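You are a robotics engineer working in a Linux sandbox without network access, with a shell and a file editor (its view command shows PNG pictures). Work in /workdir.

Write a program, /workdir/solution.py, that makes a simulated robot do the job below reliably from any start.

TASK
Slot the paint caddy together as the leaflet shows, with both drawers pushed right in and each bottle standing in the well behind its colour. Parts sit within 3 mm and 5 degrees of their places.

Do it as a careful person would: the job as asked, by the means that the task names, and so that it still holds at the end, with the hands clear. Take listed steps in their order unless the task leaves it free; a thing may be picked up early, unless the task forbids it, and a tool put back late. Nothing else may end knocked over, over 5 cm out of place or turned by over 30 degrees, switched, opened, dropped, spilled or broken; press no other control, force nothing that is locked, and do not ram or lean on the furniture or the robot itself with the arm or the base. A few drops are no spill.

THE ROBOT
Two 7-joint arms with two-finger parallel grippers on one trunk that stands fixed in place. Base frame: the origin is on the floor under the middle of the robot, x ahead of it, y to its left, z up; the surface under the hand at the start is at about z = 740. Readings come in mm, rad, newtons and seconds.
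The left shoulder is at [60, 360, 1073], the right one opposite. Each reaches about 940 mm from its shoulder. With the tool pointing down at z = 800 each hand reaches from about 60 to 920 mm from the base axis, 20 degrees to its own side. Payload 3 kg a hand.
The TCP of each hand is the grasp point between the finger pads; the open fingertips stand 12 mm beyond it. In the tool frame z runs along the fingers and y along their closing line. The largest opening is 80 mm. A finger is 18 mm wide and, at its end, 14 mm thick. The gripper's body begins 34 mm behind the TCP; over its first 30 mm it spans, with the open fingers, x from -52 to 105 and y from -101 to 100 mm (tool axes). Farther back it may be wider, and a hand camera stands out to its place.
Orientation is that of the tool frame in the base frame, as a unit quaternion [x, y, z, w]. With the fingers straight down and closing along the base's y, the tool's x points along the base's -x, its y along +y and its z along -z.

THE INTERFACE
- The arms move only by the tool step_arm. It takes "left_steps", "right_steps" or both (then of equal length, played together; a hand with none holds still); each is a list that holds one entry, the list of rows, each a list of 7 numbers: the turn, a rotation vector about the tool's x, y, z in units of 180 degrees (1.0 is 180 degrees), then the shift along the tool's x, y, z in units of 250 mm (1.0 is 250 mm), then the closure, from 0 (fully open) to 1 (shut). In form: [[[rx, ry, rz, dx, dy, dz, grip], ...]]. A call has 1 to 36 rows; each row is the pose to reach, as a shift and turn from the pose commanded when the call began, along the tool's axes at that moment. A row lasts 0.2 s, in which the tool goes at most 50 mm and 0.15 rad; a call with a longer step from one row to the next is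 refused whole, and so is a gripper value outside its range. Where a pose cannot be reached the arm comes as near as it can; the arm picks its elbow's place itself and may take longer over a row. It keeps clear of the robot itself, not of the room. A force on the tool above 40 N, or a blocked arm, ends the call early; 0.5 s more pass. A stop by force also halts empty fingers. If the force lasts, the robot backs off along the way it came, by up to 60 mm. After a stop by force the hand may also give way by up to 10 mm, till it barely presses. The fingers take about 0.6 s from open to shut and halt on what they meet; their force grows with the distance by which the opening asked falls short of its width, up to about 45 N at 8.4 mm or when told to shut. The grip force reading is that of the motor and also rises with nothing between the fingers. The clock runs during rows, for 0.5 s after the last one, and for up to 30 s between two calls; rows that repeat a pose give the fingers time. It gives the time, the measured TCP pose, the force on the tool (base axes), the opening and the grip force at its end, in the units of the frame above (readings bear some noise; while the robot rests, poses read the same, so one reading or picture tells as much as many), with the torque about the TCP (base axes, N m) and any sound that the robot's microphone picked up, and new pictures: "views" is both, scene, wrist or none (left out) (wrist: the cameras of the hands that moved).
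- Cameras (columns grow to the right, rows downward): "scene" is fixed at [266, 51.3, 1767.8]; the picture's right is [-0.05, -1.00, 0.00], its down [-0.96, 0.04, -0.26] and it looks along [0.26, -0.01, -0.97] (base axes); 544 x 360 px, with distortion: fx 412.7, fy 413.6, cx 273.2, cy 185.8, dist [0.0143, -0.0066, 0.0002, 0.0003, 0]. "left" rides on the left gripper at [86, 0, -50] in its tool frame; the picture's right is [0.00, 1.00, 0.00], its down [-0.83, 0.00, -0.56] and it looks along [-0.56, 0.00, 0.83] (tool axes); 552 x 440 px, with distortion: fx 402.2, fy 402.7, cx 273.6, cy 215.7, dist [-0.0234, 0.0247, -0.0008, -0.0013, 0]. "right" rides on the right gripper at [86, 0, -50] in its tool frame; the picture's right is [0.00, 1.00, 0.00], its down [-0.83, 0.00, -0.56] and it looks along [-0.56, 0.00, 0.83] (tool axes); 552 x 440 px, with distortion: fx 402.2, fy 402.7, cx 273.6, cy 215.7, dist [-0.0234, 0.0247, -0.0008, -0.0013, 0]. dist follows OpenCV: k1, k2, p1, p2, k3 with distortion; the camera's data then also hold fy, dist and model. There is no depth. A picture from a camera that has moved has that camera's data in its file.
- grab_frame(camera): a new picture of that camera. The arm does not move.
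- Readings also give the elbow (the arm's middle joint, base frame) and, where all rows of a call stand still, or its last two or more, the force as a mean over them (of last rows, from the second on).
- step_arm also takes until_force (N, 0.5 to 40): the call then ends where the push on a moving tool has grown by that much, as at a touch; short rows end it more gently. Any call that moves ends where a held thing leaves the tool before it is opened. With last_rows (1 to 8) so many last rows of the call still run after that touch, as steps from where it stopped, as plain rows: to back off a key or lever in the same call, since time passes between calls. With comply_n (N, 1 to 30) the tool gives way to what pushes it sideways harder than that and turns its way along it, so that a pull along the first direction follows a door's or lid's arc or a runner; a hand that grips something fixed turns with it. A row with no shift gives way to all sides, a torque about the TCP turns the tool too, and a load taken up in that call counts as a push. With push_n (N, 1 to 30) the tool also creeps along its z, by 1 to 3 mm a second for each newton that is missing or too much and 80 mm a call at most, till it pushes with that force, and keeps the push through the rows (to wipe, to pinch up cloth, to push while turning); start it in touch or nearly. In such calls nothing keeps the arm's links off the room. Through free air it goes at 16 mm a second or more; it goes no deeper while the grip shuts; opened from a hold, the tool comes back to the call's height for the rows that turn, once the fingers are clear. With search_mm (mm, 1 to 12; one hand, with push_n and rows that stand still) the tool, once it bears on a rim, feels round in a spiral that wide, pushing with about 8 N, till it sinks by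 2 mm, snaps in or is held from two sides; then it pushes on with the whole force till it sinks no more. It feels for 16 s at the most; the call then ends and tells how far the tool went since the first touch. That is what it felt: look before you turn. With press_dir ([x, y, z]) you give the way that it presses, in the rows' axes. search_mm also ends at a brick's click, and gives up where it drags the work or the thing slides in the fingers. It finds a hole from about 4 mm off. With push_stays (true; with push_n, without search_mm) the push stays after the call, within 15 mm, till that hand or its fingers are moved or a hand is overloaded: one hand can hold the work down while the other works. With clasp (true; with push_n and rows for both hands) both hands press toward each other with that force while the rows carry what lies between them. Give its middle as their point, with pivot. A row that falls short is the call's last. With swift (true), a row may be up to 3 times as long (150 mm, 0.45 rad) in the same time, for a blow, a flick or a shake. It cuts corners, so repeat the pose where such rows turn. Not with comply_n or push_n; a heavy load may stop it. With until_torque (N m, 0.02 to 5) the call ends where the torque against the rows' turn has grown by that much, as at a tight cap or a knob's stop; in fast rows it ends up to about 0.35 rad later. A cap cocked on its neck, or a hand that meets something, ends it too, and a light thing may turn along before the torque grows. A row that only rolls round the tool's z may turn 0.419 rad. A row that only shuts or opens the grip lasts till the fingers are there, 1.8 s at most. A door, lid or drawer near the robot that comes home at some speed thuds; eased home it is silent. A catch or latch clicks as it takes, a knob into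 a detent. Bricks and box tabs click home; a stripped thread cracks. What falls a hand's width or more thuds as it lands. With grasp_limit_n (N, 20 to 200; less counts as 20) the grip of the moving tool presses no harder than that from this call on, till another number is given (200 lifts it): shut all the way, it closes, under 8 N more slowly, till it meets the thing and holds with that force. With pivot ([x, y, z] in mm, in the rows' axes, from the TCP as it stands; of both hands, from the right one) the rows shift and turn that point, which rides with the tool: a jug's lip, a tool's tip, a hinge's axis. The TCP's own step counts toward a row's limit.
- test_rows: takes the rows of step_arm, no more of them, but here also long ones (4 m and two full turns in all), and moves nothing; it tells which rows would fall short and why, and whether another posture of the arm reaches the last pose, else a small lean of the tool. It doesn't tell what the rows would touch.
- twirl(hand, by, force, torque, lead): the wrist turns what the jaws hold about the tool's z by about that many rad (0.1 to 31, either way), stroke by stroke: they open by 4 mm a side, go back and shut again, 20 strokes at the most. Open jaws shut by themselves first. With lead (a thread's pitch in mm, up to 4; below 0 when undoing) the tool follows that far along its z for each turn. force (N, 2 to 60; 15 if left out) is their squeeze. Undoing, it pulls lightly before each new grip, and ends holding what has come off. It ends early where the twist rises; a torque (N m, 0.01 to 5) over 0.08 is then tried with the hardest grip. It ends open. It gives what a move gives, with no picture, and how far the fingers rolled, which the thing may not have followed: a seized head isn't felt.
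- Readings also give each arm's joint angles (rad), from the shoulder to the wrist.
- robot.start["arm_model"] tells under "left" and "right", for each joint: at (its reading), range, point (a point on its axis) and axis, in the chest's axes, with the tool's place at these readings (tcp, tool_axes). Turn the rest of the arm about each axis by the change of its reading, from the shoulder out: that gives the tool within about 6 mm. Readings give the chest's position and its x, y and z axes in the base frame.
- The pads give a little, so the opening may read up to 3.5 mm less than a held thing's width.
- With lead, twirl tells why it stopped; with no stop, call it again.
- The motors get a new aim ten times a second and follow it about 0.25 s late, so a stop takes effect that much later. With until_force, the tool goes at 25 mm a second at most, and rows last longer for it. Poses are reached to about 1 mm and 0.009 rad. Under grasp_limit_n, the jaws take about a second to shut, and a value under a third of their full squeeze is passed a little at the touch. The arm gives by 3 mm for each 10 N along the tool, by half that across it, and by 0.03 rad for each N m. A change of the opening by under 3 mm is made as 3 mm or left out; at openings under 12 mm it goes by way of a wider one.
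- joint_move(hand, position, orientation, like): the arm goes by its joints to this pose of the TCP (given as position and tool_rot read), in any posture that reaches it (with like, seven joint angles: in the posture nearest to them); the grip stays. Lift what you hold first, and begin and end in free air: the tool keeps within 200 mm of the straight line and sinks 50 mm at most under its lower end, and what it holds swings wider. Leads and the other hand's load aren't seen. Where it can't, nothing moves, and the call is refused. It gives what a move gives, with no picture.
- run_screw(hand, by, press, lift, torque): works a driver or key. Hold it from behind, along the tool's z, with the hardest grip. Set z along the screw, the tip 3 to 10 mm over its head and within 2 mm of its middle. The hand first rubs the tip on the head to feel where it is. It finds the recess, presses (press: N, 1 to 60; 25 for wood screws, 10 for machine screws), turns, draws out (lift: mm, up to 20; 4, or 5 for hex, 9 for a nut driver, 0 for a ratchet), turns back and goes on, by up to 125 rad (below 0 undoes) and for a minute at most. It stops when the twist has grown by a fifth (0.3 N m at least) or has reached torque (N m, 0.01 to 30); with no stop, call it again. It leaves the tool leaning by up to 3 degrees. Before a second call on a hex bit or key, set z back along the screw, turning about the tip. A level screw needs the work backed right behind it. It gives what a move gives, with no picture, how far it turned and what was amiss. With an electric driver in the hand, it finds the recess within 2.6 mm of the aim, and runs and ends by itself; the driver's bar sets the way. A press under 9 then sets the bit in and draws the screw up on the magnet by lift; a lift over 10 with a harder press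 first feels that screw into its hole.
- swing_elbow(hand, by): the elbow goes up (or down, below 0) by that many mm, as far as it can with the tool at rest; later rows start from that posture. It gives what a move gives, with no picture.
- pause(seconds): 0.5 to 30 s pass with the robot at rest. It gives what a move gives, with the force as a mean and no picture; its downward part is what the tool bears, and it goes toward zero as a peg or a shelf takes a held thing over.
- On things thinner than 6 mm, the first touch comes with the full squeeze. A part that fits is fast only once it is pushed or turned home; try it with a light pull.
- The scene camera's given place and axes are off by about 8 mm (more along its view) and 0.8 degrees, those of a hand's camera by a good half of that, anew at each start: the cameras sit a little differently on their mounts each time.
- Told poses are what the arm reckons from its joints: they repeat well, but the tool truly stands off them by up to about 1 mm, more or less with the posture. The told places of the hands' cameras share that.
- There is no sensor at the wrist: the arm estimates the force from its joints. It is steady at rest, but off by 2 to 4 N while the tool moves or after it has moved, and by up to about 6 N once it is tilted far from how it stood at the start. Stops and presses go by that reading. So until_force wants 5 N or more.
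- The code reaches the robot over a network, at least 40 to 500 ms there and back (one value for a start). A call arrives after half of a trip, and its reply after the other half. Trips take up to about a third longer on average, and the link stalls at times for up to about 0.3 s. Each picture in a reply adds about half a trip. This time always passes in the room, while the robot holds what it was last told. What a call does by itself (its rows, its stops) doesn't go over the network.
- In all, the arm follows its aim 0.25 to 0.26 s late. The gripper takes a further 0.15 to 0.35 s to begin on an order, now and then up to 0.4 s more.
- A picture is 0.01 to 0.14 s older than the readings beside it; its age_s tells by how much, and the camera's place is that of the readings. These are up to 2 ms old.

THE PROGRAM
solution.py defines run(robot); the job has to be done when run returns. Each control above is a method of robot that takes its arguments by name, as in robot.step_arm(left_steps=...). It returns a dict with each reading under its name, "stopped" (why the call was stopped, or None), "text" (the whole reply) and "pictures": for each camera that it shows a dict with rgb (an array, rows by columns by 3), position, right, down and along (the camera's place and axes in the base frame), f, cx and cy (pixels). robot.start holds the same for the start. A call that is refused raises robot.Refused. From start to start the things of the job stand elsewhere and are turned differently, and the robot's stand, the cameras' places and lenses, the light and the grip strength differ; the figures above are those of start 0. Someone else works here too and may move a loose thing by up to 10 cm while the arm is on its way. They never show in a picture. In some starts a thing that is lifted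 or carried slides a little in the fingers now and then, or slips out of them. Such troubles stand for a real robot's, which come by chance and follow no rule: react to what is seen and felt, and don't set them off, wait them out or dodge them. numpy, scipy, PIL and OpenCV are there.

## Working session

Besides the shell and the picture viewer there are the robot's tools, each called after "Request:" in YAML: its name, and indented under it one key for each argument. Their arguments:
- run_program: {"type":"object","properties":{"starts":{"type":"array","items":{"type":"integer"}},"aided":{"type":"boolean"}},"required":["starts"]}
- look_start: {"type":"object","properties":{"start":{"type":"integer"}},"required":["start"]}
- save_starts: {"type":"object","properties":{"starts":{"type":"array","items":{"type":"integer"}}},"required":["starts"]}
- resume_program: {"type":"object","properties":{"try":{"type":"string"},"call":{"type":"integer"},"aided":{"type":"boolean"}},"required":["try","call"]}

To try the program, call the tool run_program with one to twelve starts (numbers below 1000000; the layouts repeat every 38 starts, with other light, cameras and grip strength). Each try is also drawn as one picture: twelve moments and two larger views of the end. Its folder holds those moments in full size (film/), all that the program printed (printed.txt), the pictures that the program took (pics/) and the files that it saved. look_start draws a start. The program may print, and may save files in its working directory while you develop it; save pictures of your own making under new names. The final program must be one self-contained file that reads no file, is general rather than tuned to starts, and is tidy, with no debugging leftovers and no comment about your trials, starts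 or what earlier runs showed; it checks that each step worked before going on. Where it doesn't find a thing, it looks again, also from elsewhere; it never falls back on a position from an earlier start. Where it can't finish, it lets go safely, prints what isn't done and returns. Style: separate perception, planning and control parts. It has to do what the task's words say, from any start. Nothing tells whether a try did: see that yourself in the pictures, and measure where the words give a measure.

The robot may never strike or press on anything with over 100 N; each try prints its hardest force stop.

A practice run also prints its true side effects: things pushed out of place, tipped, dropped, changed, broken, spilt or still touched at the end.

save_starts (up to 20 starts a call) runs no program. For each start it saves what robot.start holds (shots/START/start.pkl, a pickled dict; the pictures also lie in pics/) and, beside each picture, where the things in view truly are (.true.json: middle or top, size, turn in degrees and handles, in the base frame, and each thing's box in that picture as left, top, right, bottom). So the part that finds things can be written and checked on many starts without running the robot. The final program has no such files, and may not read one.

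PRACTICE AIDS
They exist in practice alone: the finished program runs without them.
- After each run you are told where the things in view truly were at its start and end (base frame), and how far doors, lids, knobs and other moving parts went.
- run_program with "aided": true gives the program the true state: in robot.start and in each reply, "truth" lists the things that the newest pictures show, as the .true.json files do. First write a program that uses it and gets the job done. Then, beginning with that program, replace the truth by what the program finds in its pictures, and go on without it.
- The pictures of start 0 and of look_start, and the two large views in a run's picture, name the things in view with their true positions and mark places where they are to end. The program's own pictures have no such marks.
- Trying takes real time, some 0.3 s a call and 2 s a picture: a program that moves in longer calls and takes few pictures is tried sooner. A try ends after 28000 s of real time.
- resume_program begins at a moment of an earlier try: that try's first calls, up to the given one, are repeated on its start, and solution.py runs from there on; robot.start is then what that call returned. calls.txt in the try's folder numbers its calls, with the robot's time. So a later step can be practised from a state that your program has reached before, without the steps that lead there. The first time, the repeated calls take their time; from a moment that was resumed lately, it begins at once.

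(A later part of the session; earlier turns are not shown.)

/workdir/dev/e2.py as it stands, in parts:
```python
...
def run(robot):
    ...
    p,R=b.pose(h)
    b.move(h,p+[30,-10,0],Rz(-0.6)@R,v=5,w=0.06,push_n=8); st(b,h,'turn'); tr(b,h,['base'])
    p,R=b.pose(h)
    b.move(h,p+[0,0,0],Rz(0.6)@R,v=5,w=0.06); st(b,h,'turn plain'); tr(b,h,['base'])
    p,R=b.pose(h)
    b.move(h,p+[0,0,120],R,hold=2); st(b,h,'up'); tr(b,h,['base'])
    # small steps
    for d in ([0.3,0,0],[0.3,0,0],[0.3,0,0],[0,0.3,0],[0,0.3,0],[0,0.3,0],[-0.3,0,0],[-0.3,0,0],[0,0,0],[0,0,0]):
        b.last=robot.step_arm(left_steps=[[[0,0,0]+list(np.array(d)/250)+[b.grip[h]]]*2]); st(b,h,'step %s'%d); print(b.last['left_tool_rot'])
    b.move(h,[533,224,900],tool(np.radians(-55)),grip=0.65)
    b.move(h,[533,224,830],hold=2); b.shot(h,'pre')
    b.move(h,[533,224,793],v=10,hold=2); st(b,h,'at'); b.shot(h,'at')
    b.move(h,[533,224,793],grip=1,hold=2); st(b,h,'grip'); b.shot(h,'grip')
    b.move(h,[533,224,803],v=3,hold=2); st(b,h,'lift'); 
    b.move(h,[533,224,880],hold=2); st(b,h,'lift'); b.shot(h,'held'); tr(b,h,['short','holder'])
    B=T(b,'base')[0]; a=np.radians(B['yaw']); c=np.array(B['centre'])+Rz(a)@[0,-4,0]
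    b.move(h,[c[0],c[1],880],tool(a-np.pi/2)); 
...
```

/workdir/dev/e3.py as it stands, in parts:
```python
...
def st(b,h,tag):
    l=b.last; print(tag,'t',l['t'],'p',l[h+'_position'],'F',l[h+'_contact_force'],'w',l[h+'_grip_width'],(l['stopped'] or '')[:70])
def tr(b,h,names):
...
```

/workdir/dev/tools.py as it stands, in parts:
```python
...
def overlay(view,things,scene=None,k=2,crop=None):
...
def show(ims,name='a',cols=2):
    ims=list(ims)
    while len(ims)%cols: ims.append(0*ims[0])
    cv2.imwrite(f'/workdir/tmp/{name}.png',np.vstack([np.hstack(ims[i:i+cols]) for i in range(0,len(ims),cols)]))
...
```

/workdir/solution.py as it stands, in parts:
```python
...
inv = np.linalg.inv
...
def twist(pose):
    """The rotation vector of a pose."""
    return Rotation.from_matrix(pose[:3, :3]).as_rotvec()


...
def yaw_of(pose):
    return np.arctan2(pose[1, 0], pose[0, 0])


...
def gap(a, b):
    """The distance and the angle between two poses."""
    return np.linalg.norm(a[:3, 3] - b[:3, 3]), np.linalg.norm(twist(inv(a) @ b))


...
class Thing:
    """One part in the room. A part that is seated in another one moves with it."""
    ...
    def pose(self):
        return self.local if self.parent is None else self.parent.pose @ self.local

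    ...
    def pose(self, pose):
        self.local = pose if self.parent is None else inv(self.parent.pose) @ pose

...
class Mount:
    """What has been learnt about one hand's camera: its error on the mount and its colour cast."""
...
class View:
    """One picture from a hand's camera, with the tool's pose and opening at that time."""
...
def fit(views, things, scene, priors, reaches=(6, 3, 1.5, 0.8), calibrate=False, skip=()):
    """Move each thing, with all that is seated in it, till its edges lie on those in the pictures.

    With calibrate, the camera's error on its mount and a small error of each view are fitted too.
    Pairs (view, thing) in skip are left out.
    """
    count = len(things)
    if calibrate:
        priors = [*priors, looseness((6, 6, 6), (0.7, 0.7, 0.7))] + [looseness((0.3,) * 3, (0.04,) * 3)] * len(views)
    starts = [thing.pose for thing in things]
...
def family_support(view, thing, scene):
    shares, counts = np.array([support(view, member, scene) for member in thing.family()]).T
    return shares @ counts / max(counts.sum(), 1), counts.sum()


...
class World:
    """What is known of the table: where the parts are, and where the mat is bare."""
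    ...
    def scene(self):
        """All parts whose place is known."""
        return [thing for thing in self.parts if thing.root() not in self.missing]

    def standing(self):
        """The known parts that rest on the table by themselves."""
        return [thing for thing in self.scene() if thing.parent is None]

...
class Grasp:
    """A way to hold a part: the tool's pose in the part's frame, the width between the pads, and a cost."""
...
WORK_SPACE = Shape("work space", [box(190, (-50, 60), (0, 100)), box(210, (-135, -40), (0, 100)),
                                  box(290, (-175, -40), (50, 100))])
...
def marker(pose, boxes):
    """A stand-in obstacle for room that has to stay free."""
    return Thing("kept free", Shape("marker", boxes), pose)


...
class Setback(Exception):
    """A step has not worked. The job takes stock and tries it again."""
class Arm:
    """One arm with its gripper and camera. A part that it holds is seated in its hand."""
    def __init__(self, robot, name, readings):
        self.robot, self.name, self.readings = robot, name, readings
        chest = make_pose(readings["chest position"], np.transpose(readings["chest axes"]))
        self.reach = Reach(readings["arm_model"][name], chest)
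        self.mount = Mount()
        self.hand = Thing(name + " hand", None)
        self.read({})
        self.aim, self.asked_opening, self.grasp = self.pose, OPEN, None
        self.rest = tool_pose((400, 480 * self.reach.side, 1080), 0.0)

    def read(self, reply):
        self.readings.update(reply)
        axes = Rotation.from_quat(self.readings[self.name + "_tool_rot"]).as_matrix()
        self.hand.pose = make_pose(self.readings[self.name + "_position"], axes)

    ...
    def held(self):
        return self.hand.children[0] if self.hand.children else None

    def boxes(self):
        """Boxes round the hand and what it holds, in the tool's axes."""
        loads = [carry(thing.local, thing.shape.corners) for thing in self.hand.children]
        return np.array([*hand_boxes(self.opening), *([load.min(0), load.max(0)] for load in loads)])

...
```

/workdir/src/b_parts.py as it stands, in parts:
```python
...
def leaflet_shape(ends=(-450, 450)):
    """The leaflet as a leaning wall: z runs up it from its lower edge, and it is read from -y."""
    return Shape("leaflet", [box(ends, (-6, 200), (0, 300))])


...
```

```bash
cd /workdir; cat src/h_job.py
```

```text
# ======================================================================================
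# The job
# ======================================================================================

SHORT_PANEL_PLACES = [shift(x, SLOT_Y, PANEL_LEVEL) @ turn(Z * np.pi / 2) for x in SLOT_X]
BACK_PANEL_PLACE, TOP_PLACE = shift(0, BACK_SLOT_Y, PANEL_LEVEL), shift(z=TOP_LEVEL)
DRAWER_PLACES = [shift(x, DRAWER_Y, BASE_HEIGHT) for x in DRAWER_X]
BOTTLE_PLACES = [shift(x, WELL_Y, TOP_LEVEL + PLATE) for x in WELL_X]
# From a drawer's place: just before its opening, just inside it, and as far in as the fingers can bring it.
DRAWER_OUT, DRAWER_ENTERED, DRAWER_LET_GO = (shift(0, y, 1) for y in (-78, -62, -30))
SURVEY = {"right": ((370, -320, -20), (620, -320, -15), (620, -50, -15)),
          "left": ((370, 240, -20), (620, 240, -15), (370, -30, -20))}
IN_ITS_PLACE = looseness((4, 4, 4), (3, 3, 3))
ATTEMPTS = 5


class Job:
    """The steps of the assembly, each with its checks, and what is done when one of them fails."""

    def __init__(self, robot):
        readings = dict(robot.start)
        self.arms = [Arm(robot, name, readings) for name in ("right", "left")]
        self.first_views = [arm.view_of(robot.start) for arm in self.arms]
        self.world = World()
        self.kept_free = []
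        self.taken_from = None
        self.holder_play = 36.0  # how far the holder may still be shifted

    # ----- moving and looking -----

    def travel(self, arm, pose):
        """Take a hand to a pose, with the other one out of the way."""
        for other in self.arms:
            if other is not arm:
                self.withdraw(other)
        self.go(arm, pose)

    def go(self, arm, pose):
        up, *across, down = plan_travel(arm.reach, arm.aim, pose, arm.boxes(), self.world.obstacles())
        arm.move(up, *across, down, pace=STEADY if arm.held else FAST)

    def withdraw(self, arm):
        if gap(arm.pose, arm.rest)[0] > 10:
            self.go(arm, arm.rest)

    def lift(self, arm):
        arm.move(raised(arm.aim, arm.boxes(), TRAVEL_LEVEL + 15), pace=STEADY)

    def look(self, arm):
        """Take a picture and bring the held part and all else in it up to date. Returns the things seen."""
        view = arm.look()
        if arm.held:
            self.world.track(view, arm.held, in_the_fingers(arm.pose))
        return view, self.world.observe(view)

    def view_point(self, point, distance, heading, pitch=rad(-15)):
        """Go to look at a point with the hand that suits; heading gives the wanted yaw for an arm."""
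        arms = [arm for arm in self.arms if arm.held] or self.arms
        plans = [plan_view(arm, self.world, point, distance, heading(arm), pitch) for arm in arms]
        best = np.argmin([cost + (gap(arm.pose, arm.rest)[0] < 10) * 0.5 for arm, (_, cost) in zip(arms, plans)])
        if np.isinf(plans[best][1]):
            raise Setback("there is no place to look from")
        if not arms[best].held:
            arms[best].set_opening(OPEN)
        self.travel(arms[best], plans[best][0])
        return self.look(arms[best])

    def survey(self, offset=0.0):
        """Look over the whole table from above. Returns the views."""
        views = []
        for arm in self.arms:
            arm.set_opening(OPEN)
            for x, y, pitch in SURVEY[arm.name]:
                pose = tool_pose((x + 70, y + offset, TABLE + 325), 0.0, rad(pitch))
                self.travel(arm, pose)
                views.append(arm.look())
        return views

    def get_bearings(self):
        """Find all parts, learn how the cameras sit on the hands and map the free table."""
        world = self.world
        views = self.survey() + self.first_views
        detect_leaflet(views, world.leaflet)
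        world.discover(views, [thing for thing in world.missing if thing.shape is not BOTTLE])
        for arm in self.arms[::-1]:
            own = [view for view in views if view.mount is arm.mount]
            wooden = [thing.pose[:3, 3] for thing in world.standing()] or [np.array([600, 0, TABLE])]
            point = min(wooden, key=lambda p: np.linalg.norm(p[:2] - (560, 100 * arm.reach.side)))
            for yaw, pitch in ((80, -10), (0, -25), (-40, 10), (-100, -10)):
                heading = arm.reach.azimuth(point) + arm.reach.side * rad(yaw)
                pose, cost = plan_view(arm, world, point, 300, heading, rad(pitch))
                if np.isfinite(cost):
                    self.travel(arm, pose)
                    own.append(arm.look())
                    views.append(own[-1])
            world.calibrate(own)
        world.discover(views[::-1], list(world.missing))
        world.map_mat(views)

    def find_missing(self):
        """Look for what is not where it was: first round there, from several sides, then all over the table."""
        world = self.world
        for thing, (distance, yaw) in itertools.product(list(world.missing), ((330, 0), (400, 70), (400, -70))):
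            point = np.r_[thing.pose[:2, 3], TABLE]
            if thing in world.missing and point[:2].any():
                view, _ = self.view_point(point, distance, lambda arm: arm.reach.azimuth(point) + rad(yaw))
                world.discover([view], [thing])
        for offset in (50, -50):
            if world.missing and not any(arm.held for arm in self.arms):
                views = self.survey(offset)
                for view in views:
                    world.observe(view)
                world.discover(views, list(world.missing))

    def need(self, *things):
        for thing in things:
            if thing.root() in self.world.missing:
                raise Setback(f"the {thing.root().name} is not to be seen")

    # ----- handling -----

    def grip(self, arm, thing, grasp):
        """Close the fingers on a part, after a look from above it and another one from round it."""
        root, planned, boxes = thing.root(), thing.pose, hand_boxes(grasp.opening)
        arm.set_opening(grasp.opening)
        self.travel(arm, raised(planned @ grasp.pose, boxes, TRAVEL_LEVEL + 15))
        if root not in self.look(arm)[1]:
            self.world.lose(root)
        target, obstacles = thing.pose @ grasp.pose, self.world.obstacles(thing)
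        if root in self.world.missing or gap(planned, thing.pose)[0] > 10:
            raise Setback(f"the {thing.name} has been moved")
        if separation(target[None], boxes, obstacles).min() < 0:
            raise Setback(f"something is in the way of the {thing.name}")
        arm.move(raised(target, boxes), pace=STEADY)
        if not arm.feel(target, 12):
            raise Setback(f"the fingers met something on the way to the {thing.name}")
        self.look(arm)
        if root in self.world.missing or gap(target, thing.pose @ grasp.pose)[0] > 5:
            raise Setback(f"the {thing.name} has been moved")
        arm.set_opening(0)
        if not grasp.width - 4 < arm.opening < grasp.width + 2.5:
            raise Setback(f"the fingers did not close on the {thing.name}")

    def pick(self, thing, plan):
        thing.pose = plan.source
        self.grip(plan.arm, thing, plan.grasp)
        self.taken_from = (thing.parent, thing.local)
        plan.arm.take(thing, plan.grasp)
        plan.arm.move(shift(z=12) @ plan.arm.aim, pace=GENTLE)
        self.lift(plan.arm)

    def line_up(self, arm, frame, place, tolerance):
        """Hold a part just short of its place in a frame, as a picture taken there confirms."""
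        for _ in range(4):
            target = frame.pose @ place
            arm.move(arm.tool_for(target), pace=GENTLE)
            arm.settle(target, tolerance)
            self.look(arm)
            self.need(frame)
            if misfit(arm.held, frame.pose @ place) < tolerance + 0.3:
                return
        arm.settle(frame.pose @ place, tolerance)

    def hover(self, arm, frame, place, vantage=np.eye(4)):
        """Carry the held part to above its place, and see the frame from there, wherever it has got to."""
        for _ in range(3):
            planned = frame.pose
            above = raised(arm.tool_for(frame.pose @ vantage @ place), arm.boxes(), TRAVEL_LEVEL + 15)
            self.travel(arm, above)
            if frame.root() not in self.look(arm)[1]:
                self.world.lose(frame.root())
                self.find_missing()
                self.need(frame)
            target = arm.tool_for(frame.pose @ place)
            if hand_costs(arm, self.world, target[None], arm.grasp.opening, self.world.obstacles())[0] >= BLOCKED + 4:
                break
            if gap(planned, frame.pose)[0] < 10:
                return
        raise Setback(f"the way to the place of the {arm.held.name} is not free")

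    def slot_in(self, arm, frame, place):
        """Lower the held part into its slots or its well, and let go once it is down."""
        thing = arm.held
        depth = BLOCK - PLATE if thing.shape is BOTTLE else TAB
        self.hover(arm, frame, place)
        for attempt in range(4):
            self.line_up(arm, frame, shift(z=depth + 5) @ place, 0.6)
            goal = frame.pose @ place
            arm.feel(shift(z=goal[2, 3] - thing.pose[2, 3] - 0.5) @ arm.aim)
            if thing.pose[2, 3] - goal[2, 3] < 2.5:
                arm.let_go()
                self.lift(arm)
                return self.confirm(self.look(arm)[0], thing, frame, place)
            arm.move(shift(z=6) @ arm.aim, pace=GENTLE)
        raise Setback(f"the {thing.name} does not go in")

    def confirm(self, view, thing, frame, place):
        """Count a part as seated if the view shows it in its place."""
        thing.seat(frame, place)
        there = self.world.track(view, thing, IN_ITS_PLACE)
        distance, angle = gap(thing.local, place)
        if not there or distance > 2.2 or angle > rad(4):
            thing.unseat()
            if not there:
                self.world.lose(thing)
            raise Setback(f"the {thing.name} is not in its place")
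        thing.local = place

    def set_down(self, arm, goal):
        """Stand the held part on the table."""
        thing = arm.held
        self.travel(arm, raised(arm.tool_for(goal), arm.boxes(), TRAVEL_LEVEL + 15))
        self.look(arm)
        arm.move(arm.tool_for(shift(z=12) @ goal), pace=GENTLE)
        arm.feel(arm.tool_for(shift(z=-1) @ goal))
        arm.let_go()
        self.lift(arm)
        if thing not in self.look(arm)[1]:
            self.world.lose(thing)

    def clear_way(self, boxes_at, ignoring, depth=0):
        """Park the first loose part that is in the way of these boxes at these poses. Returns whether one was."""
        world = self.world
        in_way = [t for boxes, poses in boxes_at for t in blockers(world, np.array(poses), boxes, world.obstacles(*ignoring))]
        in_way = [thing for thing in in_way if world.is_loose(thing)]
        if in_way:
            keep_out = [marker(pose, boxes) for boxes, poses in boxes_at for pose in poses]
            self.park(in_way[0], plan_parking(self.arms, world, in_way[0], keep_out + self.kept_free), depth + 1)
        return bool(in_way)

    def is_blocked(self, thing, plan, depth=0):
        if plan.arm is None or depth > 3:
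            raise Setback(f"there is no way to take the {thing.name}")
        poses = [plan.source @ plan.grasp.pose, plan.goal @ plan.grasp.pose]
        return self.clear_way([(hand_boxes(plan.grasp.opening), poses)], [thing], depth)

    def park(self, thing, plan, depth=0):
        if not self.is_blocked(thing, plan, depth):
            self.pick(thing, plan)
            self.set_down(plan.arm, plan.goal)

    def draw_nearer(self, things, onward):
        """Drag one of the things to where the next step becomes possible, or clear the way for that."""
        world = self.world
        limits = [self.holder_play if thing is world.holder else 100 for thing in things]
        plans = [plan_drag(self.arms, world, thing, [d for d in (18, 35, 55, 75, 100) if d <= limit], onward)
                 for thing, limit in zip(things, limits)]
        thing, drag = min(zip(things, plans), key=lambda pair: pair[1].cost)
        if drag.arm is None:
            raise Setback(f"the {things[0].name} is out of reach")
        arm, boxes, planned = drag.arm, hand_boxes(drag.opening), thing.pose
        shifts = [shift(*drag.way[:3, 3] * share) for share in (0, 0.3, 0.65, 1)]
        if self.clear_way([(boxes, shifts @ drag.start), (thing.shape.boxes, shifts[1:] @ planned)], thing.family()):
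            return
        arm.set_opening(drag.opening)
        self.travel(arm, raised(drag.start, boxes, TRAVEL_LEVEL + 15))
        self.look(arm)
        if thing in world.missing or gap(planned, thing.pose)[0] > 10:
            raise Setback(f"the {thing.name} has been moved")
        start = thing.pose @ inv(planned) @ drag.start
        if not arm.feel(start, 10):
            raise Setback(f"the fingers met something on the way behind the {thing.name}")
        distance = np.linalg.norm(drag.way[:3, 3])
        arm.feel(shift(*drag.way[:3, 3] * (1 + 5 / distance)) @ start, 20)
        thing.pose = drag.way @ thing.pose
        self.holder_play -= distance * (thing is world.holder)
        arm.move(shift(*-6 * unit(drag.way[:3, 3])) @ arm.aim, pace=GENTLE)
        self.lift(arm)
        if thing not in self.look(arm)[1]:
            world.lose(thing)

    def fetch(self, things, places, costs=0.0):
        """Pick up one of the things in a way that suits one of the places. Returns the arm and that place."""
        world = self.world

        def direct(thing):
            goals = world.base.pose @ np.array(places)
            return plan_transfers(self.arms, world, thing, [thing.pose], goals, FITTING_GRASPS[thing.shape], costs)[0]

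        def by_stages(thing):
            if thing.shape not in MOVING_GRASPS:
                return Transfer(np.inf)
            return plan_parking(self.arms, world, thing, self.kept_free, world.base.pose @ np.array(places))

        for _ in range(10):
            self.find_missing()
            known = [thing for thing in things if thing.root() not in world.missing]
            self.need(world.base, *(known or things))
            thing, plan = min(((thing, direct(thing)) for thing in known), key=lambda pair: pair[1].cost)
            staged = by_stages(thing) if plan.cost > 5 else Transfer(np.inf)
            if staged.cost + 2 < plan.cost:
                self.park(thing, staged)
            elif plan.arm is None:
                self.draw_nearer([thing.root(), world.base], lambda: min(direct(thing).cost, by_stages(thing).cost + 4))
            elif not self.is_blocked(thing, plan):
                place = inv(world.base.pose) @ plan.goal
                self.pick(thing, plan)
                return plan.arm, place
        raise Setback(f"the way to the {things[0].name} does not get free")

    # ----- the leaflet's steps -----

    def unfitted(self, things):
        return [thing for thing in things if thing.parent is not self.world.base]

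    def empty(self, places):
        taken = [thing.local for thing in self.world.base.children]
        return [place for place in places if all(gap(place, pose)[0] > 10 for pose in taken)]

    def fit_part(self, things, places, costs=0.0):
        arm, place = self.fetch(self.unfitted(things), places, costs)
        self.slot_in(arm, self.world.base, place)

    def fit_short_panel(self):
        places = self.empty(SHORT_PANEL_PLACES)
        self.fit_part(self.world.panels[:3], places, [abs(place[0, 3]) / 130 for place in places])

    def site_base(self):
        """Slide the base, by the panel that stands in it, to where both hands can work on it from the front."""
        world, base = self.world, self.world.base
        for _ in range(10):
            self.find_missing()
            self.need(base)
            handle = base.children[0]
            slide = plan_slide(self.arms, world, handle)
            site = base.pose if slide.arm is None else slide.path[-1]
            self.kept_free = [marker(site, WORK_SPACE.boxes)]
            if slide.arm is None:
                return
            hands = slide.path @ handle.local @ slide.grasp.pose
            swept = [(BASE.boxes + [[-4], [4]], slide.path[2:]), (hand_boxes(slide.grasp.opening), hands)]
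            if not self.clear_way(swept + [(WORK_SPACE.boxes, [site])], base.family()):
                arm = slide.arm
                self.grip(arm, handle, slide.grasp)
                hold = inv(slide.path[0]) @ shift(z=0.7) @ arm.aim
                rows = [pose for leg in zip(slide.path, slide.path[1:]) for pose in arm.reach.line(*(leg @ hold), (15, 0.1))]
                grip = inv(base.pose) @ arm.pose
                arm.follow(rows)
                base.pose = levelled(make_pose(np.r_[(arm.pose @ inv(grip))[:2, 3], TABLE], (arm.pose @ inv(grip))[:3, :3]))
                arm.set_opening(slide.grasp.opening)
                self.lift(arm)
                if base not in self.look(arm)[1]:
                    world.lose(base)

    def enter_drawer(self):
        """Carry a drawer to an empty opening and slide it in as far as the fingers can go with it."""
        base, places = self.world.base, self.empty(DRAWER_PLACES)
        arm, place = self.fetch(self.unfitted(self.world.drawers), [place @ DRAWER_OUT for place in places])
        drawer, place = arm.held, place @ inv(DRAWER_OUT)
        self.hover(arm, base, place @ DRAWER_OUT, vantage=shift(0, 25, 110))
        arm.move(arm.tool_for(base.pose @ shift(0, -8, 110) @ place @ DRAWER_OUT),
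                 arm.tool_for(base.pose @ shift(0, -8, 0) @ place @ DRAWER_OUT), pace=STEADY)
        for _ in range(4):
            self.line_up(arm, base, place @ DRAWER_OUT, 0.45)
            before, start = base.pose, arm.aim
            hold = inv(DRAWER_OUT) @ inv(before @ place) @ start
            went = arm.feel(before @ place @ DRAWER_ENTERED @ hold)
            self.look(arm)
            if went and gap(before, base.pose)[0] < 2 and arm.feel(before @ place @ DRAWER_LET_GO @ hold):
                arm.let_go()
                drawer.seat(base, place @ DRAWER_LET_GO @ shift(z=-1))
                arm.move(before @ shift(y=-8) @ inv(before) @ arm.aim, pace=GENTLE)
                return self.lift(arm)
            arm.move(start, pace=GENTLE)
        raise Setback("the drawer does not go in")

    def push_drawer(self, drawer):
        """Push a drawer home with the shut fingers, and see from the front that it is."""
        world, base = self.world, self.world.base
        place = min(DRAWER_PLACES, key=lambda p: gap(p, drawer.local)[0])
        stroke = np.array([pushing_pose(place[0, 3], y) for y in (DRAWER_Y - 33 - 42, DRAWER_Y - 33 + 3)])
        self.need(base)
        while self.clear_way([(hand_boxes(0), base.pose @ stroke)], base.family()):
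            self.find_missing()
        arm = min(self.arms, key=lambda a: a.reach.strain(base.pose @ stroke).max() + 2 * (gap(a.pose, a.rest)[0] < 10))
        arm.set_opening(0)
        self.travel(arm, raised(base.pose @ stroke[0], arm.boxes(), TRAVEL_LEVEL + 50))
        self.look(arm)
        self.need(base)
        start, end = base.pose @ stroke
        arm.move(raised(start, arm.boxes()), pace=STEADY)
        if arm.feel(start, 12):
            arm.feel(end, 12)
            arm.move(start, pace=GENTLE)
        self.lift(arm)
        drawer.local = place
        self.check_drawer(self.view_front(), drawer)

    def view_front(self):
        base = self.world.base
        view, seen = self.view_point(carry(base.pose, (0, -30, 45)), 230, lambda _: yaw_of(base.pose) + np.pi / 2, rad(5))
        if base not in seen:
            self.world.lose(base)
            self.need(base)
        return view

    def check_drawer(self, view, drawer):
        front = drawer_front(view, self.world.base, drawer.local[0, 3])
        if front is None or front < DRAWER_Y - 33 - 1.8:
            drawer.local = drawer.local @ shift(y=-20)
            raise Setback("the drawer is not right in")

    def fit_drawer(self):
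        sticking_out = [d for d in self.world.drawers if d.parent is self.world.base and d.local[1, 3] < DRAWER_Y - 1]
        if not sticking_out:
            self.enter_drawer()
            return self.fit_drawer()
        self.push_drawer(sticking_out[0])

    def fit_bottle(self, bottle):
        for _ in range(3):
            if self.world.well_colours() is None:
                self.view_front()
        colours = self.world.well_colours()
        if colours is None:
            raise Setback("the colours before the wells are not clear")
        self.fit_part([bottle], [BOTTLE_PLACES[colours.index(bottle.colour)]])

    # ----- the whole -----

    def recover(self):
        """After a setback: put back what is still held, open the hands and raise them."""
        for arm in self.arms:
            if arm.held and not arm.has_hold():
                thing = arm.held
                self.world.lose(thing)
                thing.pose = make_pose(np.r_[thing.pose[:2, 3], TABLE])
            if arm.held:
                self.lift(arm)
                frame, place = self.taken_from
                self.set_down(arm, place) if frame is None else self.slot_in(arm, frame, place)
            if arm.opening < arm.asked_opening - 1 or arm.asked_opening == 0:
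                arm.set_opening(arm.opening + 16)
            self.lift(arm)

    def steps(self):
        """The steps in the leaflet's order: a name, a test of whether it is done, and what to do."""
        world = self.world
        short, back, drawers = world.panels[:3], world.panels[3:], world.drawers

        def drawers_in():
            return sum(d.parent is world.base and d.local[1, 3] > DRAWER_Y - 1 for d in drawers)

        yield "first short panel", lambda: len(self.unfitted(short)) < 3, self.fit_short_panel
        yield "placing of the base", lambda: bool(self.kept_free) and self.sited, self.site_base
        yield "second short panel", lambda: len(self.unfitted(short)) < 2, self.fit_short_panel
        yield "third short panel", lambda: not self.unfitted(short), self.fit_short_panel
        yield "back panel", lambda: not self.unfitted(back), lambda: self.fit_part(back, [BACK_PANEL_PLACE])
        yield "top", lambda: not self.unfitted([world.top]), lambda: self.fit_part([world.top], [TOP_PLACE])
        yield "first drawer", lambda: drawers_in() >= 1, self.fit_drawer
        yield "second drawer", lambda: drawers_in() >= 2, self.fit_drawer
        for bottle in world.bottles[::-1]:
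            yield bottle.name, lambda b=bottle: b.parent is world.base, lambda b=bottle: self.fit_bottle(b)

    def run(self):
        self.get_bearings()
        for name, done, step in self.steps():
            for attempt in range(ATTEMPTS):
                try:
                    if attempt:
                        self.recover()
                    step()
                    break
                except Setback as setback:
                    print(f"{name}: {setback}")
            else:
                print(f"Not done: the {name} and all after it")
                break
        for arm in self.arms:
            self.withdraw(arm)


def run(robot):
    Job(robot).run()
```

```bash
cd /workdir; cat dev/tools.py dev/fake.py; cat dev/e6.py | head -50; ls runs
```

```text
import glob,pickle,json,sys,os,time
exec(''.join(open(f).read() for f in sorted(glob.glob('/workdir/src/*.py'))))
np.set_printoptions(precision=2,suppress=True,linewidth=160)
def toolpose(r,h): return make_pose(r[h+'_position'],Rotation.from_quat(r[h+'_tool_rot']).as_matrix())
def old_views(run,mounts):
    out=[]
    for p in pickle.load(open(f'/workdir/runs/{run}/shots.pkl','rb')):
        h=p['hand']; v=View(p,mounts[h],toolpose(p['reading'],h),p['reading'][h+'_grip_width']); v.hand=h; v.tag=p['tag']; out.append(v)
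    return out
def true_things(lst):
    out=[]
    for t in lst:
        n=t['name']; c=t['centre']; y=rad(t['yaw'])
        for key,sh,z in (('caddy base',BASE,740),('caddy top',TOP,740),('drawer',DRAWER,740),('holder',HOLDER,740),('wash',BOTTLE,740),('short',SHORT_PANEL,778),('back panel',BACK_PANEL,778)):
            if key in n: out.append(Thing(n,sh,flat_pose(c[0],c[1],y,z)))
    return out
def overlay(view,things,scene=None,k=2,crop=None):
    im=cv2.resize(view.rgb.astype(np.uint8)[...,::-1],None,fx=k,fy=k,interpolation=cv2.INTER_CUBIC)
    for t in things:
        P,N,f,w,lit=find_edges(view,t,scene or things,1.0)
        if not len(P): continue
        for u,ff,ww,l in zip(view.project(P),f,w,lit):
            col=(0,0,255) if ww<.1 or abs(ff)>1.2 else (0,255,0) if l else (255,255,0)
            cv2.circle(im,tuple(np.round(((u+.5)*k-.5)*16).astype(int)),16,col,-1,cv2.LINE_AA,4)
    return im[::-1,::-1]
def show(ims,name='a',cols=2):
    ims=list(ims)
    while len(ims)%cols: ims.append(0*ims[0])
    cv2.imwrite(f'/workdir/tmp/{name}.png',np.vstack([np.hstack(ims[i:i+cols]) for i in range(0,len(ims),cols)]))
def desc(t): return '%s %s yaw %.2f tilt %s'%(t.name,t.pose[:3,3],np.degrees(yaw_of(t.pose)),np.degrees(t.pose[:2,2]))

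def load_views(run,mounts=None):
    mounts=mounts or {'left':Mount(),'right':Mount()}; out=[]
    for rec in pickle.load(open(f'/workdir/runs/{run}/views.pkl','rb')):
        h,tag,rgb,told,tool,opening,focal,centre,dist=rec[:9]
        if rgb.ndim==1: rgb=cv2.imdecode(rgb,1)
        v=View.__new__(View); v.rgb=rgb.astype(np.float32); v.told,v.tool,v.opening,v.focal,v.centre,v.distortion=told,tool,opening,focal,centre,dist
        v.mount=mounts[h]; v.error=np.zeros(6); v.memo={}; v.hand=h; v.tag=tag; v.extra=rec[9:]; out.append(v)
    return out
def start_truth(i):
    tt={}
    for c in ('scene','left','right'):
        for t in json.load(open(f'/workdir/shots/{i%38}/pics/000_{c}.true.json'))['things']: tt[t['name'],tuple(t['centre'])]=t
    return list(tt.values())
class FakeArm:
    def __init__(s,name,st):
        s.name=name; s.reach=Reach(st['arm_model'][name],make_pose(st['chest position']))
ST0=pickle.load(open('/workdir/shots/0/start.pkl','rb'))
def true_world(i):
    tt=start_truth(i); w=World(); T=true_things(tt); w.missing=[]
    by=lambda sh:[t for t in T if t.shape is sh]
    ok=len(by(HOLDER))==1 and len(by(BASE))==1 and len(by(TOP))==1 and len(by(DRAWER))==2 and len(by(BOTTLE))==3
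    for mine,sh in (([w.holder],HOLDER),([w.base],BASE),([w.top],TOP),(w.drawers,DRAWER)):
        for k,m in enumerate(mine):
            if k<len(by(sh)): m.pose=by(sh)[k].pose
            else: w.missing.append(m)
    for b in w.bottles:
        c=[t for t in by(BOTTLE) if b.colour in t.name]
        if c: b.pose=c[0].pose
        else: w.missing.append(b)
    dx,dy=DXY[i%38]
    lx,lyaw=LEAF[i%38]; w.leaflet.pose=leaflet_pose(lx,10+dy,lyaw); w.leaflet.shape=leaflet_shape((-240,240))
    w.bare=(FLOOR_PLAN[...,0]>max(250+dx,280))&(FLOOR_PLAN[...,0]<lx)&(FLOOR_PLAN[...,1]>-500+dy)&(FLOOR_PLAN[...,1]<390+dy)
    return w,ok
DXY={}
for i in range(38):
    for t in start_truth(i):
        for n,c in (('clamp bar',(680,475)),('pink mould half',(580,510)),('model barrel',(475,-615)),('figurine',(565,-605)),('model altar',(655,-610)),('sealed casting stone tub',(950,355))):
            if t['name']==n: DXY[i]=(t['centre'][0]-c[0],t['centre'][1]-c[1])
    DXY.setdefault(i,(50,0))

if os.path.exists('/workdir/tmp/leaf.pkl'): LEAF,DXY=pickle.load(open('/workdir/tmp/leaf.pkl','rb'))
def draw(w,title='',k=.5):
    im=np.full((400,560,3),255,np.uint8); px=lambda P:np.c_[280-P[:,1]*k,(1100-P[:,0])*k].round().astype(np.int32)
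    im[tuple(px(FLOOR_PLAN[w.bare]).T[::-1].clip(0,[[399],[559]]))]=200
    for s in (1,-1): cv2.circle(im,tuple(px(np.array([[60,360*s,0]]))[0].tolist()),int(800*k),(255,150,0),1)
    for t in w.scene()+[w.leaflet]:
        col={'red':(0,0,255),'green':(0,160,0),'blue':(255,0,0)}.get(t.colour,(0,0,0))
        for b in t.shape.boxes[:1] if t.shape in (BOTTLE,) else t.shape.boxes:
            P=carry(t.pose,corners([b])); P=P[P[:,2]<900] if t is w.leaflet else P
            cv2.polylines(im,[cv2.convexHull(px(P))],True,col,1)
        if t.shape in (BASE,TOP,DRAWER): cv2.circle(im,tuple(px(carry(t.pose,[[0,-38,0]]))[0].tolist()),3,(255,0,255),-1)
    cv2.putText(im,title,(5,20),0,.6,(0,0,0)); return im[30:370,60:500] if not title else cv2.putText(im[30:370,60:500].copy(),title,(5,20),0,.6,(0,0,0))
# offline kinematic stand-in: perfect perception, checks paths for collisions and reach
exec(open('/workdir/dev/tools.py').read())
def play(i,verbose=False,edit=None):
    w,ok=true_world(i); log=[]; worst=[]
    if edit: edit(w)
    class R: start=ST0
    Arm.view_of=lambda s,r:None
    job=Job(R); job.world=w; w.dot_votes=np.eye(3)*3; job.get_bearings=lambda:None
    rows=[0]
    def follow(a,poses,**o):
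        if not len(poses): return True
        P=np.array(poses); rows[0]+=len(P)+3
        if np.isinf(a.reach.strain(P)).any():
            st=a.reach.posture(P); log.append(f'!reach({st[0].min():.2f},{st[0].max():.3f},{np.degrees(abs(st[1]).max()):.0f})')
        if a.asked_opening>0 or not near(a): a.readings[a.name+'_grip_width']=a.asked_opening if not a.held else a.opening
        else: a.readings[a.name+'_grip_width']=near(a)
        obs=w.obstacles()
        if a.opening>0 and a.asked_opening==0 and not a.held: obs=[t for t in obs if t.root() is not w.base and gap(t.pose,a.pose)[0]>70]
        if a.asked_opening==0 and not a.held and len(P)>5 and a.opening>0: obs=w.obstacles(*w.base.family())
        if a.opening==0: obs=[t for t in obs if t.shape is not DRAWER or t.parent is None]
        S=separation(P,hand_boxes(a.opening),obs).min(0)
        if a.held:
            ob2=[t for t in obs if t.root() not in (w.base,w.holder)]
            S=np.r_[S,separation(P@a.held.local,a.held.shape.boxes,ob2).min(0)]; obs=obs+ob2
        if S.min()<0 and sys._getframe(1).f_code.co_name!='site_base' and not (sys._getframe(2).f_code.co_name=='draw_nearer' and o.get('until_force')==20): log.append(f'!hit({obs[S.argmin()].name},{S.min():.0f})')
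        a.hand.pose=a.aim=P[-1]; return True
    def near(a):
        if a.held: return a.grasp.width
        return getattr(a,'want',0)
    Arm.follow=follow; Arm.look=lambda a:None
    World.observe=lambda s,v:s.standing(); World.track=lambda *a,**k:True
    g0=job.grip
    def grip(arm,thing,grasp):
        arm.want=grasp.width; g0(arm,thing,grasp); arm.want=0
        log.append(f'{thing.name[:2]}:{arm.name[0]}{round(np.degrees(np.arccos(np.clip(-grasp.pose[2,2],-1,1)))) or ""}')
    job.grip=grip
    d0=job.draw_nearer
    def dn(th,on):
        b=[t.pose for t in th]; d0(th,on); log.extend(f'DRAG-{t.name[:6]}{gap(p,t.pose)[0]:.0f}' for t,p in zip(th,b) if gap(p,t.pose)[0]>1)
    job.draw_nearer=dn
    s0=job.set_down
    def sd(arm,goal): log[-1]+='P'; s0(arm,goal)
    job.set_down=sd
    globals()['drawer_front']=lambda *a:-36
    globals()['print']=lambda *a:log.append('<'+' '.join(map(str,a))+'>')
    t0=time.time(); job.run(); del globals()['print']
    out=[]; [out.append(l) for l in log if not out or l!=out[-1] or l[0] not in '!<']
    print(i,'(%d,%d,%d)'%(*w.base.pose[:2,3],np.degrees(yaw_of(w.base.pose))),' '.join(out),'%.0fs %ds'%(time.time()-t0,rows[0]*.2))
    return w
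if __name__=='__main__':
    for i in map(int,sys.argv[1:]) if sys.argv[1:] else range(38): play(i)
import pickle
class W:
    def obstacles(s): return []
def run(robot):
    R=dict(robot.start); arms={h:Arm(robot,h,R) for h in ('left','right')}; out=[]
    def keep(a,v,tag): out.append((a.name,tag,v.rgb.astype(np.uint8),v.told,v.tool,v.opening,v.focal,v.centre,v.distortion))
    for a in arms.values(): keep(a,a.view_of(robot.start),'start')
    arms['left'].move(arms['left'].rest)
    for h,spots in (('right',((430,-320),(620,-320),(620,-50))),('left',((430,240),(620,240),(430,-30)))):
        a=arms[h]
        for x,y in spots:
            p=view_pose(np.array([x+135,y,TABLE]),415,0,rad(-15)); a.move(p); keep(a,a.look(),'survey')
            print(h,p[:3,3].round(),a.reach.posture(a.pose[None]),a.reach.roll_middle,R[h+'_joint angles'])
        tgt=[t for t in robot.grab_frame(camera='scene')['truth'] if 'base' in t['name']]
        c=np.array(tgt[0]['centre']) if tgt else np.array([600,0,740.])
        for dy,pitch in ((-80,0),(0,-20),(0,15),(80,-10)):
            p,cost=plan_view(a,W(),c,300,a.reach.azimuth(c)+rad(dy),rad(pitch))
            if np.isfinite(cost):
                a.move(p); keep(a,a.look(),'cal'); print(h,cost,p[:3,3].round(),np.round(a.reach.posture(a.pose[None]),3).ravel(),R[h+'_joint angles'])
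        a.move(a.rest)
    pickle.dump(out,open('views.pkl','wb'))
003_start1
004_start0
005_start0
006_start0
007_start0
008_start0
009_start0
009_start6
009_start9
010_start6
```

```bash
cd /workdir; df -h . | tail -1; ls runs/009_start0 runs/009_start0/pics | head -40; head -5 runs/009_start0/calls.txt; cat runs/009_start0/pics/001*.json | head -30; du -sh runs/*
```

```text
/dev/vda        252G  1.7G   80G   3% /
runs/009_start0:
calls.txt
film
film.png
pics
printed.txt
solution.py
views.pkl

runs/009_start0/pics:
000_left.json
000_left.png
000_right.json
000_right.png
000_scene.json
000_scene.png
003_right.json
003_right.png
006_right.json
006_right.png
008_right.json
008_right.png
009_scene.json
009_scene.png
011_right.json
011_right.png
014_right.json
014_right.png
016_right.json
016_right.png
018_right.json
018_right.png
022_left.json
022_left.png
024_left.json
024_left.png
027_left.json
027_left.png
028_scene.json
028_scene.png
1 1.8 s step_arm
2 3.3 s step_arm
3 3.4 s grab_frame
4 5.3 s step_arm
5 5.4 s grab_frame
1.1M	runs/003_start1
23M	runs/004_start0
17M	runs/005_start0
9.7M	runs/006_start0
33M	runs/007_start0
5.6M	runs/008_start0
23M	runs/009_start0
22M	runs/009_start6
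23M	runs/009_start9
5.7M	runs/010_start6cat: 'runs/009_start0/pics/001*.json': No such file or directory
```

```bash
cd /workdir; cat > dev/hooks.py <<'EOF'


# ---- dev hooks ----
import pickle, sys, time, traceback, base64, zlib
np.set_printoptions(precision=2, suppress=True, linewidth=200)
RESUME = None
_LOG = open('log.txt', 'w'); _N = [0]; _T = [0.0]; _VIEWS = []; _JOB = [None]; _TRUTH = []
def log(*a):
    _LOG.write(f'{_N[0]:4d} {_T[0]:6.1f} ' + ' '.join(map(str, a)) + '\n'); _LOG.flush()
def chain():
    f = sys._getframe(2); out = []
    while f and f.f_code.co_name != 'run':
        n = f.f_code.co_name
        if not n.startswith('_') and n not in ('<lambda>', 'follow', '<listcomp>', '<genexpr>'): out.append(n)
        f = f.f_back
    return '>'.join(out[::-1][-4:])
class _Proxy:
    def __init__(s, r): s.r = r; s.start = r.start; s.Refused = r.Refused
    def __getattr__(s, name):
        f = getattr(s.r, name)
        def _call(**k):
            rep = f(**k); _N[0] += 1; _T[0] = rep['t']
            h = k.get('camera') or k.get('hand') or ('left' if 'left_steps' in k else 'right')
            if h == 'scene': h = 'left'
            if name != 'grab_frame':
                rows = len(k[h + '_steps'][0]) if h + '_steps' in k else name
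                snd = [v for kk, v in rep.items() if 'sound' in kk and v]
                log(h[0], chain(), rows, np.round(rep[h + '_position'], 1).tolist(), 'F', np.round(rep[h + '_contact_force']).astype(int).tolist(), 'w', rep[h + '_grip_width'], rep['stopped'] or '', *snd)
            if 'truth' in rep: _TRUTH.append((_N[0], rep['truth']))
            return rep
        return _call
def _snap(w): return [(k, t.pose.copy()) for k, t in enumerate(w.parts) if t in w.scene()]
_look0 = Arm.look
def _look(a):
    v = _look0(a)
    _VIEWS.append([a.name, f'{_N[0]} {chain()}', _N[0], v.told, v.tool, v.opening, v.focal, v.centre, v.distortion, a.mount.error.copy(), a.mount.cast, _snap(_JOB[0].world), None, _state(_JOB[0])])
    return v
Arm.look = _look
_jl0 = Job.look
def _jl(s, arm, *a, **k):
    before = {t: t.pose for t in s.world.scene()}; loc = arm.held.local if arm.held else None; c0 = time.process_time()
    out = _jl0(s, arm, *a, **k); _VIEWS[-1][12] = _snap(s.world)
    msg = [f'{t.name}:{gap(before[t], t.pose)[0]:.1f}/{np.degrees(gap(before[t], t.pose)[1]):.1f}' if t in before else f'{t.name}:FOUND{t.pose[:2, 3].round()}' for t in out[1]]
    if arm.held and loc is not None:
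        d = inv(arm.pose) @ arm.held.pose @ inv(loc); msg.append(f'HELD {arm.held.name} d={arm.held.local[:3, 3] - loc[:3, 3]} r={np.degrees(twist(d))} sup={np.round(family_support(out[0], arm.held, s.world.scene()), 2)}')
    log(arm.name[0], 'LOOK', chain(), *msg, 'missing ' + str([t.name for t in s.world.missing]) if s.world.missing else '', f'cpu{time.process_time() - c0:.1f}')
    return out
Job.look = _jl
_sb0 = Setback.__init__
def _sb(s, *a):
    log('SETBACK', chain(), *a); Exception.__init__(s, *a)
Setback.__init__ = _sb
def _state(j):
    w = j.world; hands = [a.hand for a in j.arms]; allp = w.parts + hands
    idx = lambda t: None if t is None else allp.index(t)
    return dict(parts=[(idx(t.parent), t.local.copy(), [idx(c) for c in t.children]) for t in allp], missing=[idx(t) for t in w.missing], bare=np.packbits(w.bare), votes=w.dot_votes.copy(),
        leaf=(w.leaflet.pose, w.leaflet.shape.boxes[0][:, 0]), arms=[(a.mount.error.copy(), a.mount.cast, a.aim, a.asked_opening, a.grasp and vars(a.grasp)) for a in j.arms],
        kept=[m.pose for m in j.kept_free], taken=j.taken_from and (idx(j.taken_from[0]), j.taken_from[1]), plain={k: v for k, v in vars(j).items() if isinstance(v, (bool, float, int))})
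def _restore(j, st):
    w = j.world; allp = w.parts + [a.hand for a in j.arms]
    for t, (p, loc, ch) in zip(allp, st['parts']):
        t.parent = None if p is None else allp[p]; t.children = [allp[c] for c in ch]
        if t in w.parts: t.local = loc
    w.missing = [allp[k] for k in st['missing']]; w.bare = np.unpackbits(st['bare'])[:w.bare.size].reshape(w.bare.shape).astype(bool); w.dot_votes = st['votes']
    w.leaflet.pose = st['leaf'][0]; w.leaflet.shape = leaflet_shape(tuple(st['leaf'][1]))
    for a, (e, c, aim, op, g) in zip(j.arms, st['arms']): a.mount.error, a.mount.cast, a.aim, a.asked_opening, a.grasp = e, c, aim, op, g and Grasp(**g)
    j.kept_free = [marker(p, WORK_SPACE.boxes) for p in st['kept']]; j.taken_from = st['taken'] and (None if st['taken'][0] is None else allp[st['taken'][0]], st['taken'][1]); vars(j).update(st['plain'])
_STATES = {}
def _mark(name):
    f0 = getattr(Job, name)
    def _f(s, *a, **k):
        _STATES[_N[0]] = _state(s); log('=====', name); return f0(s, *a, **k)
    setattr(Job, name, _f)
for _name in ('fit_part', 'site_base', 'fit_drawer', 'recover', 'inspect'):
    if hasattr(Job, _name): _mark(_name)
_gb0 = Job.get_bearings
def _gb(s):
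    if RESUME:
        _N[0] = RESUME[0]; return _restore(s, pickle.loads(zlib.decompress(base64.b64decode(RESUME[1]))))
    _gb0(s)
    for a in s.arms: log('MOUNT', a.name, a.mount.error[:3], np.degrees(a.mount.error[3:]))
    for t in s.world.standing(): log('AT', t.name, t.pose[:3, 3], np.degrees(yaw_of(t.pose)).round(1))
    log('LEAF', s.world.leaflet.pose[:2, 3], s.world.leaflet.shape.boxes[0][:, 0])
Job.get_bearings = _gb
def run(robot):
    p = _Proxy(robot)
    if RESUME: p.start = {**pickle.loads(zlib.decompress(base64.b64decode(RESUME[2]))), **{k: v for k, v in robot.start.items() if k != 'pictures'}}; Arm.view_of0 = Arm.view_of; Arm.view_of = lambda s, r: Arm.view_of0(s, r) if 'pictures' in r else None
    job = _JOB[0] = Job(p)
    try:
        if 'TEST' in globals(): TEST(job)
        else: job.run()
    except Exception:
        log(traceback.format_exc()); print(traceback.format_exc()[-600:])
    finally:
        for t in job.world.scene(): log('END', t.name, t.parent and t.parent.name, t.pose[:3, 3], np.degrees(yaw_of(t.pose)).round(1))
        pickle.dump(dict(views=_VIEWS, states=_STATES, truth=_TRUTH, static={k: p.start[k] for k in ('arm_model', 'chest position', 'chest axes')}), open('rec.pkl', 'wb'))
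EOF
cat > dev/build.py <<'EOF'
# build.py [run call [extra.py]] : dev build, optionally resuming
import sys,glob,pickle,base64,zlib
src=''.join(open(f).read() for f in sorted(glob.glob('/workdir/src/*.py'))); hooks=open('/workdir/dev/hooks.py').read()
a=[x for x in sys.argv[1:] if not x.endswith('.py')]; extra=''.join(open(x).read() for x in sys.argv[1:] if x.endswith('.py'))
if a:
    rec=pickle.load(open(f'/workdir/runs/{a[0]}/rec.pkl','rb')); n=int(a[1]); enc=lambda o:base64.b64encode(zlib.compress(pickle.dumps(o)))
    st=rec['states'].get(n) or [v[13] for v in rec['views'] if v[2]==n][0]
    hooks=hooks.replace('RESUME = None',f'RESUME = ({n},{enc(st)},{enc(rec["static"])})')
open('/workdir/solution.py','w').write(src+hooks+extra)
EOF
cat >> dev/tools.py <<'EOF'

def rec_of(run):
    run=sorted(glob.glob(f'/workdir/runs/{run}*'))[-1]; return run,pickle.load(open(run+'/rec.pkl','rb'))
def rec_view(run,n,after=True):
    """view at call n, and the world (before or after the look)"""
    path,rec=rec_of(run); r=[v for v in rec['views'] if v[2]==n][0]
    h,tag,_,told,tool,opening,focal,centre,dist,err,cast,s0,s1,st=r
    v=View.__new__(View); v.rgb=cv2.imread(sorted(glob.glob(f'{path}/pics/*{n:03d}_{h}.png'))[0])[...,::-1].astype(np.float32)
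    v.told,v.tool,v.opening,v.focal,v.centre,v.distortion=told,tool,opening,focal,centre,dist
    v.mount=Mount(); v.mount.error=err; v.mount.cast=cast; v.error=np.zeros(6); v.memo={}; v.hand=h; v.tag=tag
    w=World(); hands=[Thing('right hand',None),Thing('left hand',None)]; allp=w.parts+hands
    for t,(p,loc,ch) in zip(allp,st['parts']): t.parent=None if p is None else allp[p]; t.children=[allp[c] for c in ch]; t.local=loc
    w.missing=[allp[k] for k in st['missing']]; w.bare=np.unpackbits(st['bare'])[:w.bare.size].reshape(w.bare.shape).astype(bool)
    w.leaflet.pose=st['leaf'][0]; w.leaflet.shape=leaflet_shape(tuple(st['leaf'][1])); w.dot_votes=st['votes']
    if after and s1:
        for k,p in sorted(s1,key=lambda kp:w.parts[kp[0]].parent is not None): w.parts[k].pose=p
        w.missing=[t for k,t in enumerate(w.parts) if t.parent is None and k not in dict(s1)]
    return v,w
EOF
cat > dev/ov.py <<'EOF'
# ov.py run call [call...] : overlays into tmp/a.png
exec(open('/workdir/dev/tools.py').read())
ns=sys.argv[2:]; k=2 if len(ns)<=1 else 1.4 if len(ns)<=2 else 1; ims=[]
for n in ns:
    v,w=rec_view(sys.argv[1],abs(int(n)),int(n)>0); im=overlay(v,w.scene(),k=k).copy(); cv2.putText(im,v.tag,(4,14),0,.45,(0,255,255)); ims.append(im)
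show(ims,cols=min(len(ims),2 if len(ims)<5 else 3))
EOF
python dev/build.py; python -c "import ast;ast.parse(open('solution.py').read())"
```

```text
(no output)
```

Request:
run_program:
  starts: [0]
  aided: true

```text
start 0: the program ran to its end; ended at 3 s after 3 calls; force stops 0; side effects: none; picture: runs/011_start0/film.png
truly, at the start (base frame, mm): slotted caddy base middle [506.0, 57.0, 748.0], turned -8.0 degrees; short upright panel middle [533.0, 224.0, 778.0], turned -55.0 degrees; short upright panel middle [567.0, 248.0, 778.0], turned -55.0 degrees; short upright panel middle [602.0, 272.0, 778.0], turned -55.0 degrees; long back panel middle [636.0, 296.0, 778.0], turned -55.0 degrees; caddy top middle [711.0, -199.0, 751.0], turned -86.0 degrees; small caddy drawer middle [451.0, -110.0, 761.0], turned 26.0 degrees; small caddy drawer middle [578.0, -227.0, 761.0], turned -92.0 degrees; sealed red wash middle [664.0, 25.0, 779.0], turned -91.0 degrees; sealed green wash middle [718.0, -76.0, 779.0], turned 150.0 degrees; sealed blue wash middle [622.0, -53.0, 779.0], turned -6.0 degrees; panel holder middle [585.0, 260.0, 748.0], turned -55.0 degrees; pink mould half middle [580.0, 510.0, 749.0], turned -97.0 degrees; clamp bar middle [680.0, 475.0, 745.0], turned -87.0 degrees
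truly, at the end (base frame, mm): slotted caddy base middle [506.0, 57.0, 748.0], turned -8.0 degrees; short upright panel middle [533.0, 224.0, 778.0], turned -55.0 degrees; short upright panel middle [567.0, 248.0, 778.0], turned -55.0 degrees; short upright panel middle [602.0, 272.0, 778.0], turned -55.0 degrees; long back panel middle [636.0, 296.0, 778.0], turned -55.0 degrees; caddy top middle [711.0, -199.0, 751.0], turned -86.0 degrees; small caddy drawer middle [451.0, -110.0, 761.0], turned 26.0 degrees; small caddy drawer middle [578.0, -227.0, 761.0], turned -92.0 degrees; sealed red wash middle [664.0, 25.0, 779.0], turned -91.0 degrees; sealed green wash middle [718.0, -76.0, 779.0], turned 150.0 degrees; sealed blue wash middle [622.0, -53.0, 779.0], turned -6.0 degrees; pink mould half middle [580.0, 510.0, 749.0], turned -97.0 degrees; model barrel middle [475.0, -615.0, 752.0], turned -90.0 degrees; clamp bar middle [680.0, 475.0, 745.0], turned -87.0 degrees; panel holder middle [585.0, 260.0, 748.0], turned -55.0 degrees; figurine middle [565.0, -605.0, 753.0], turned -75.0 degrees
~~~~~~~~~~^^
  File "solution.py", line 1917, in _gb
    _gb0(s)
    ~~~~^^^
  File "solution.py", line 1445, in get_bearings
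    views = self.survey() + self.first_views
            ~~~~~~~~~~~^^
  File "solution.py", line 1439, in survey
    views.append(arm.look())
                 ~~~~~~~~^^
  File "solution.py", line 1872, in _look
    v = _look0(a)
  File "solution.py", line 1294, in look
    reply = self.robot.grab_frame(camera=self.name)
  File "solution.py", line 1859, in _call
    rep = f(**k); _N[0] += 1; _T[0] = rep['t']
                                      ~~~^^^^^
KeyError: 't'
```

```bash
cd /workdir; sed -i "s/_T\[0\] = rep\['t'\]/_T[0] = rep.get('t', _T[0])/" dev/hooks.py; python dev/build.py
```

```text
(no output)
```

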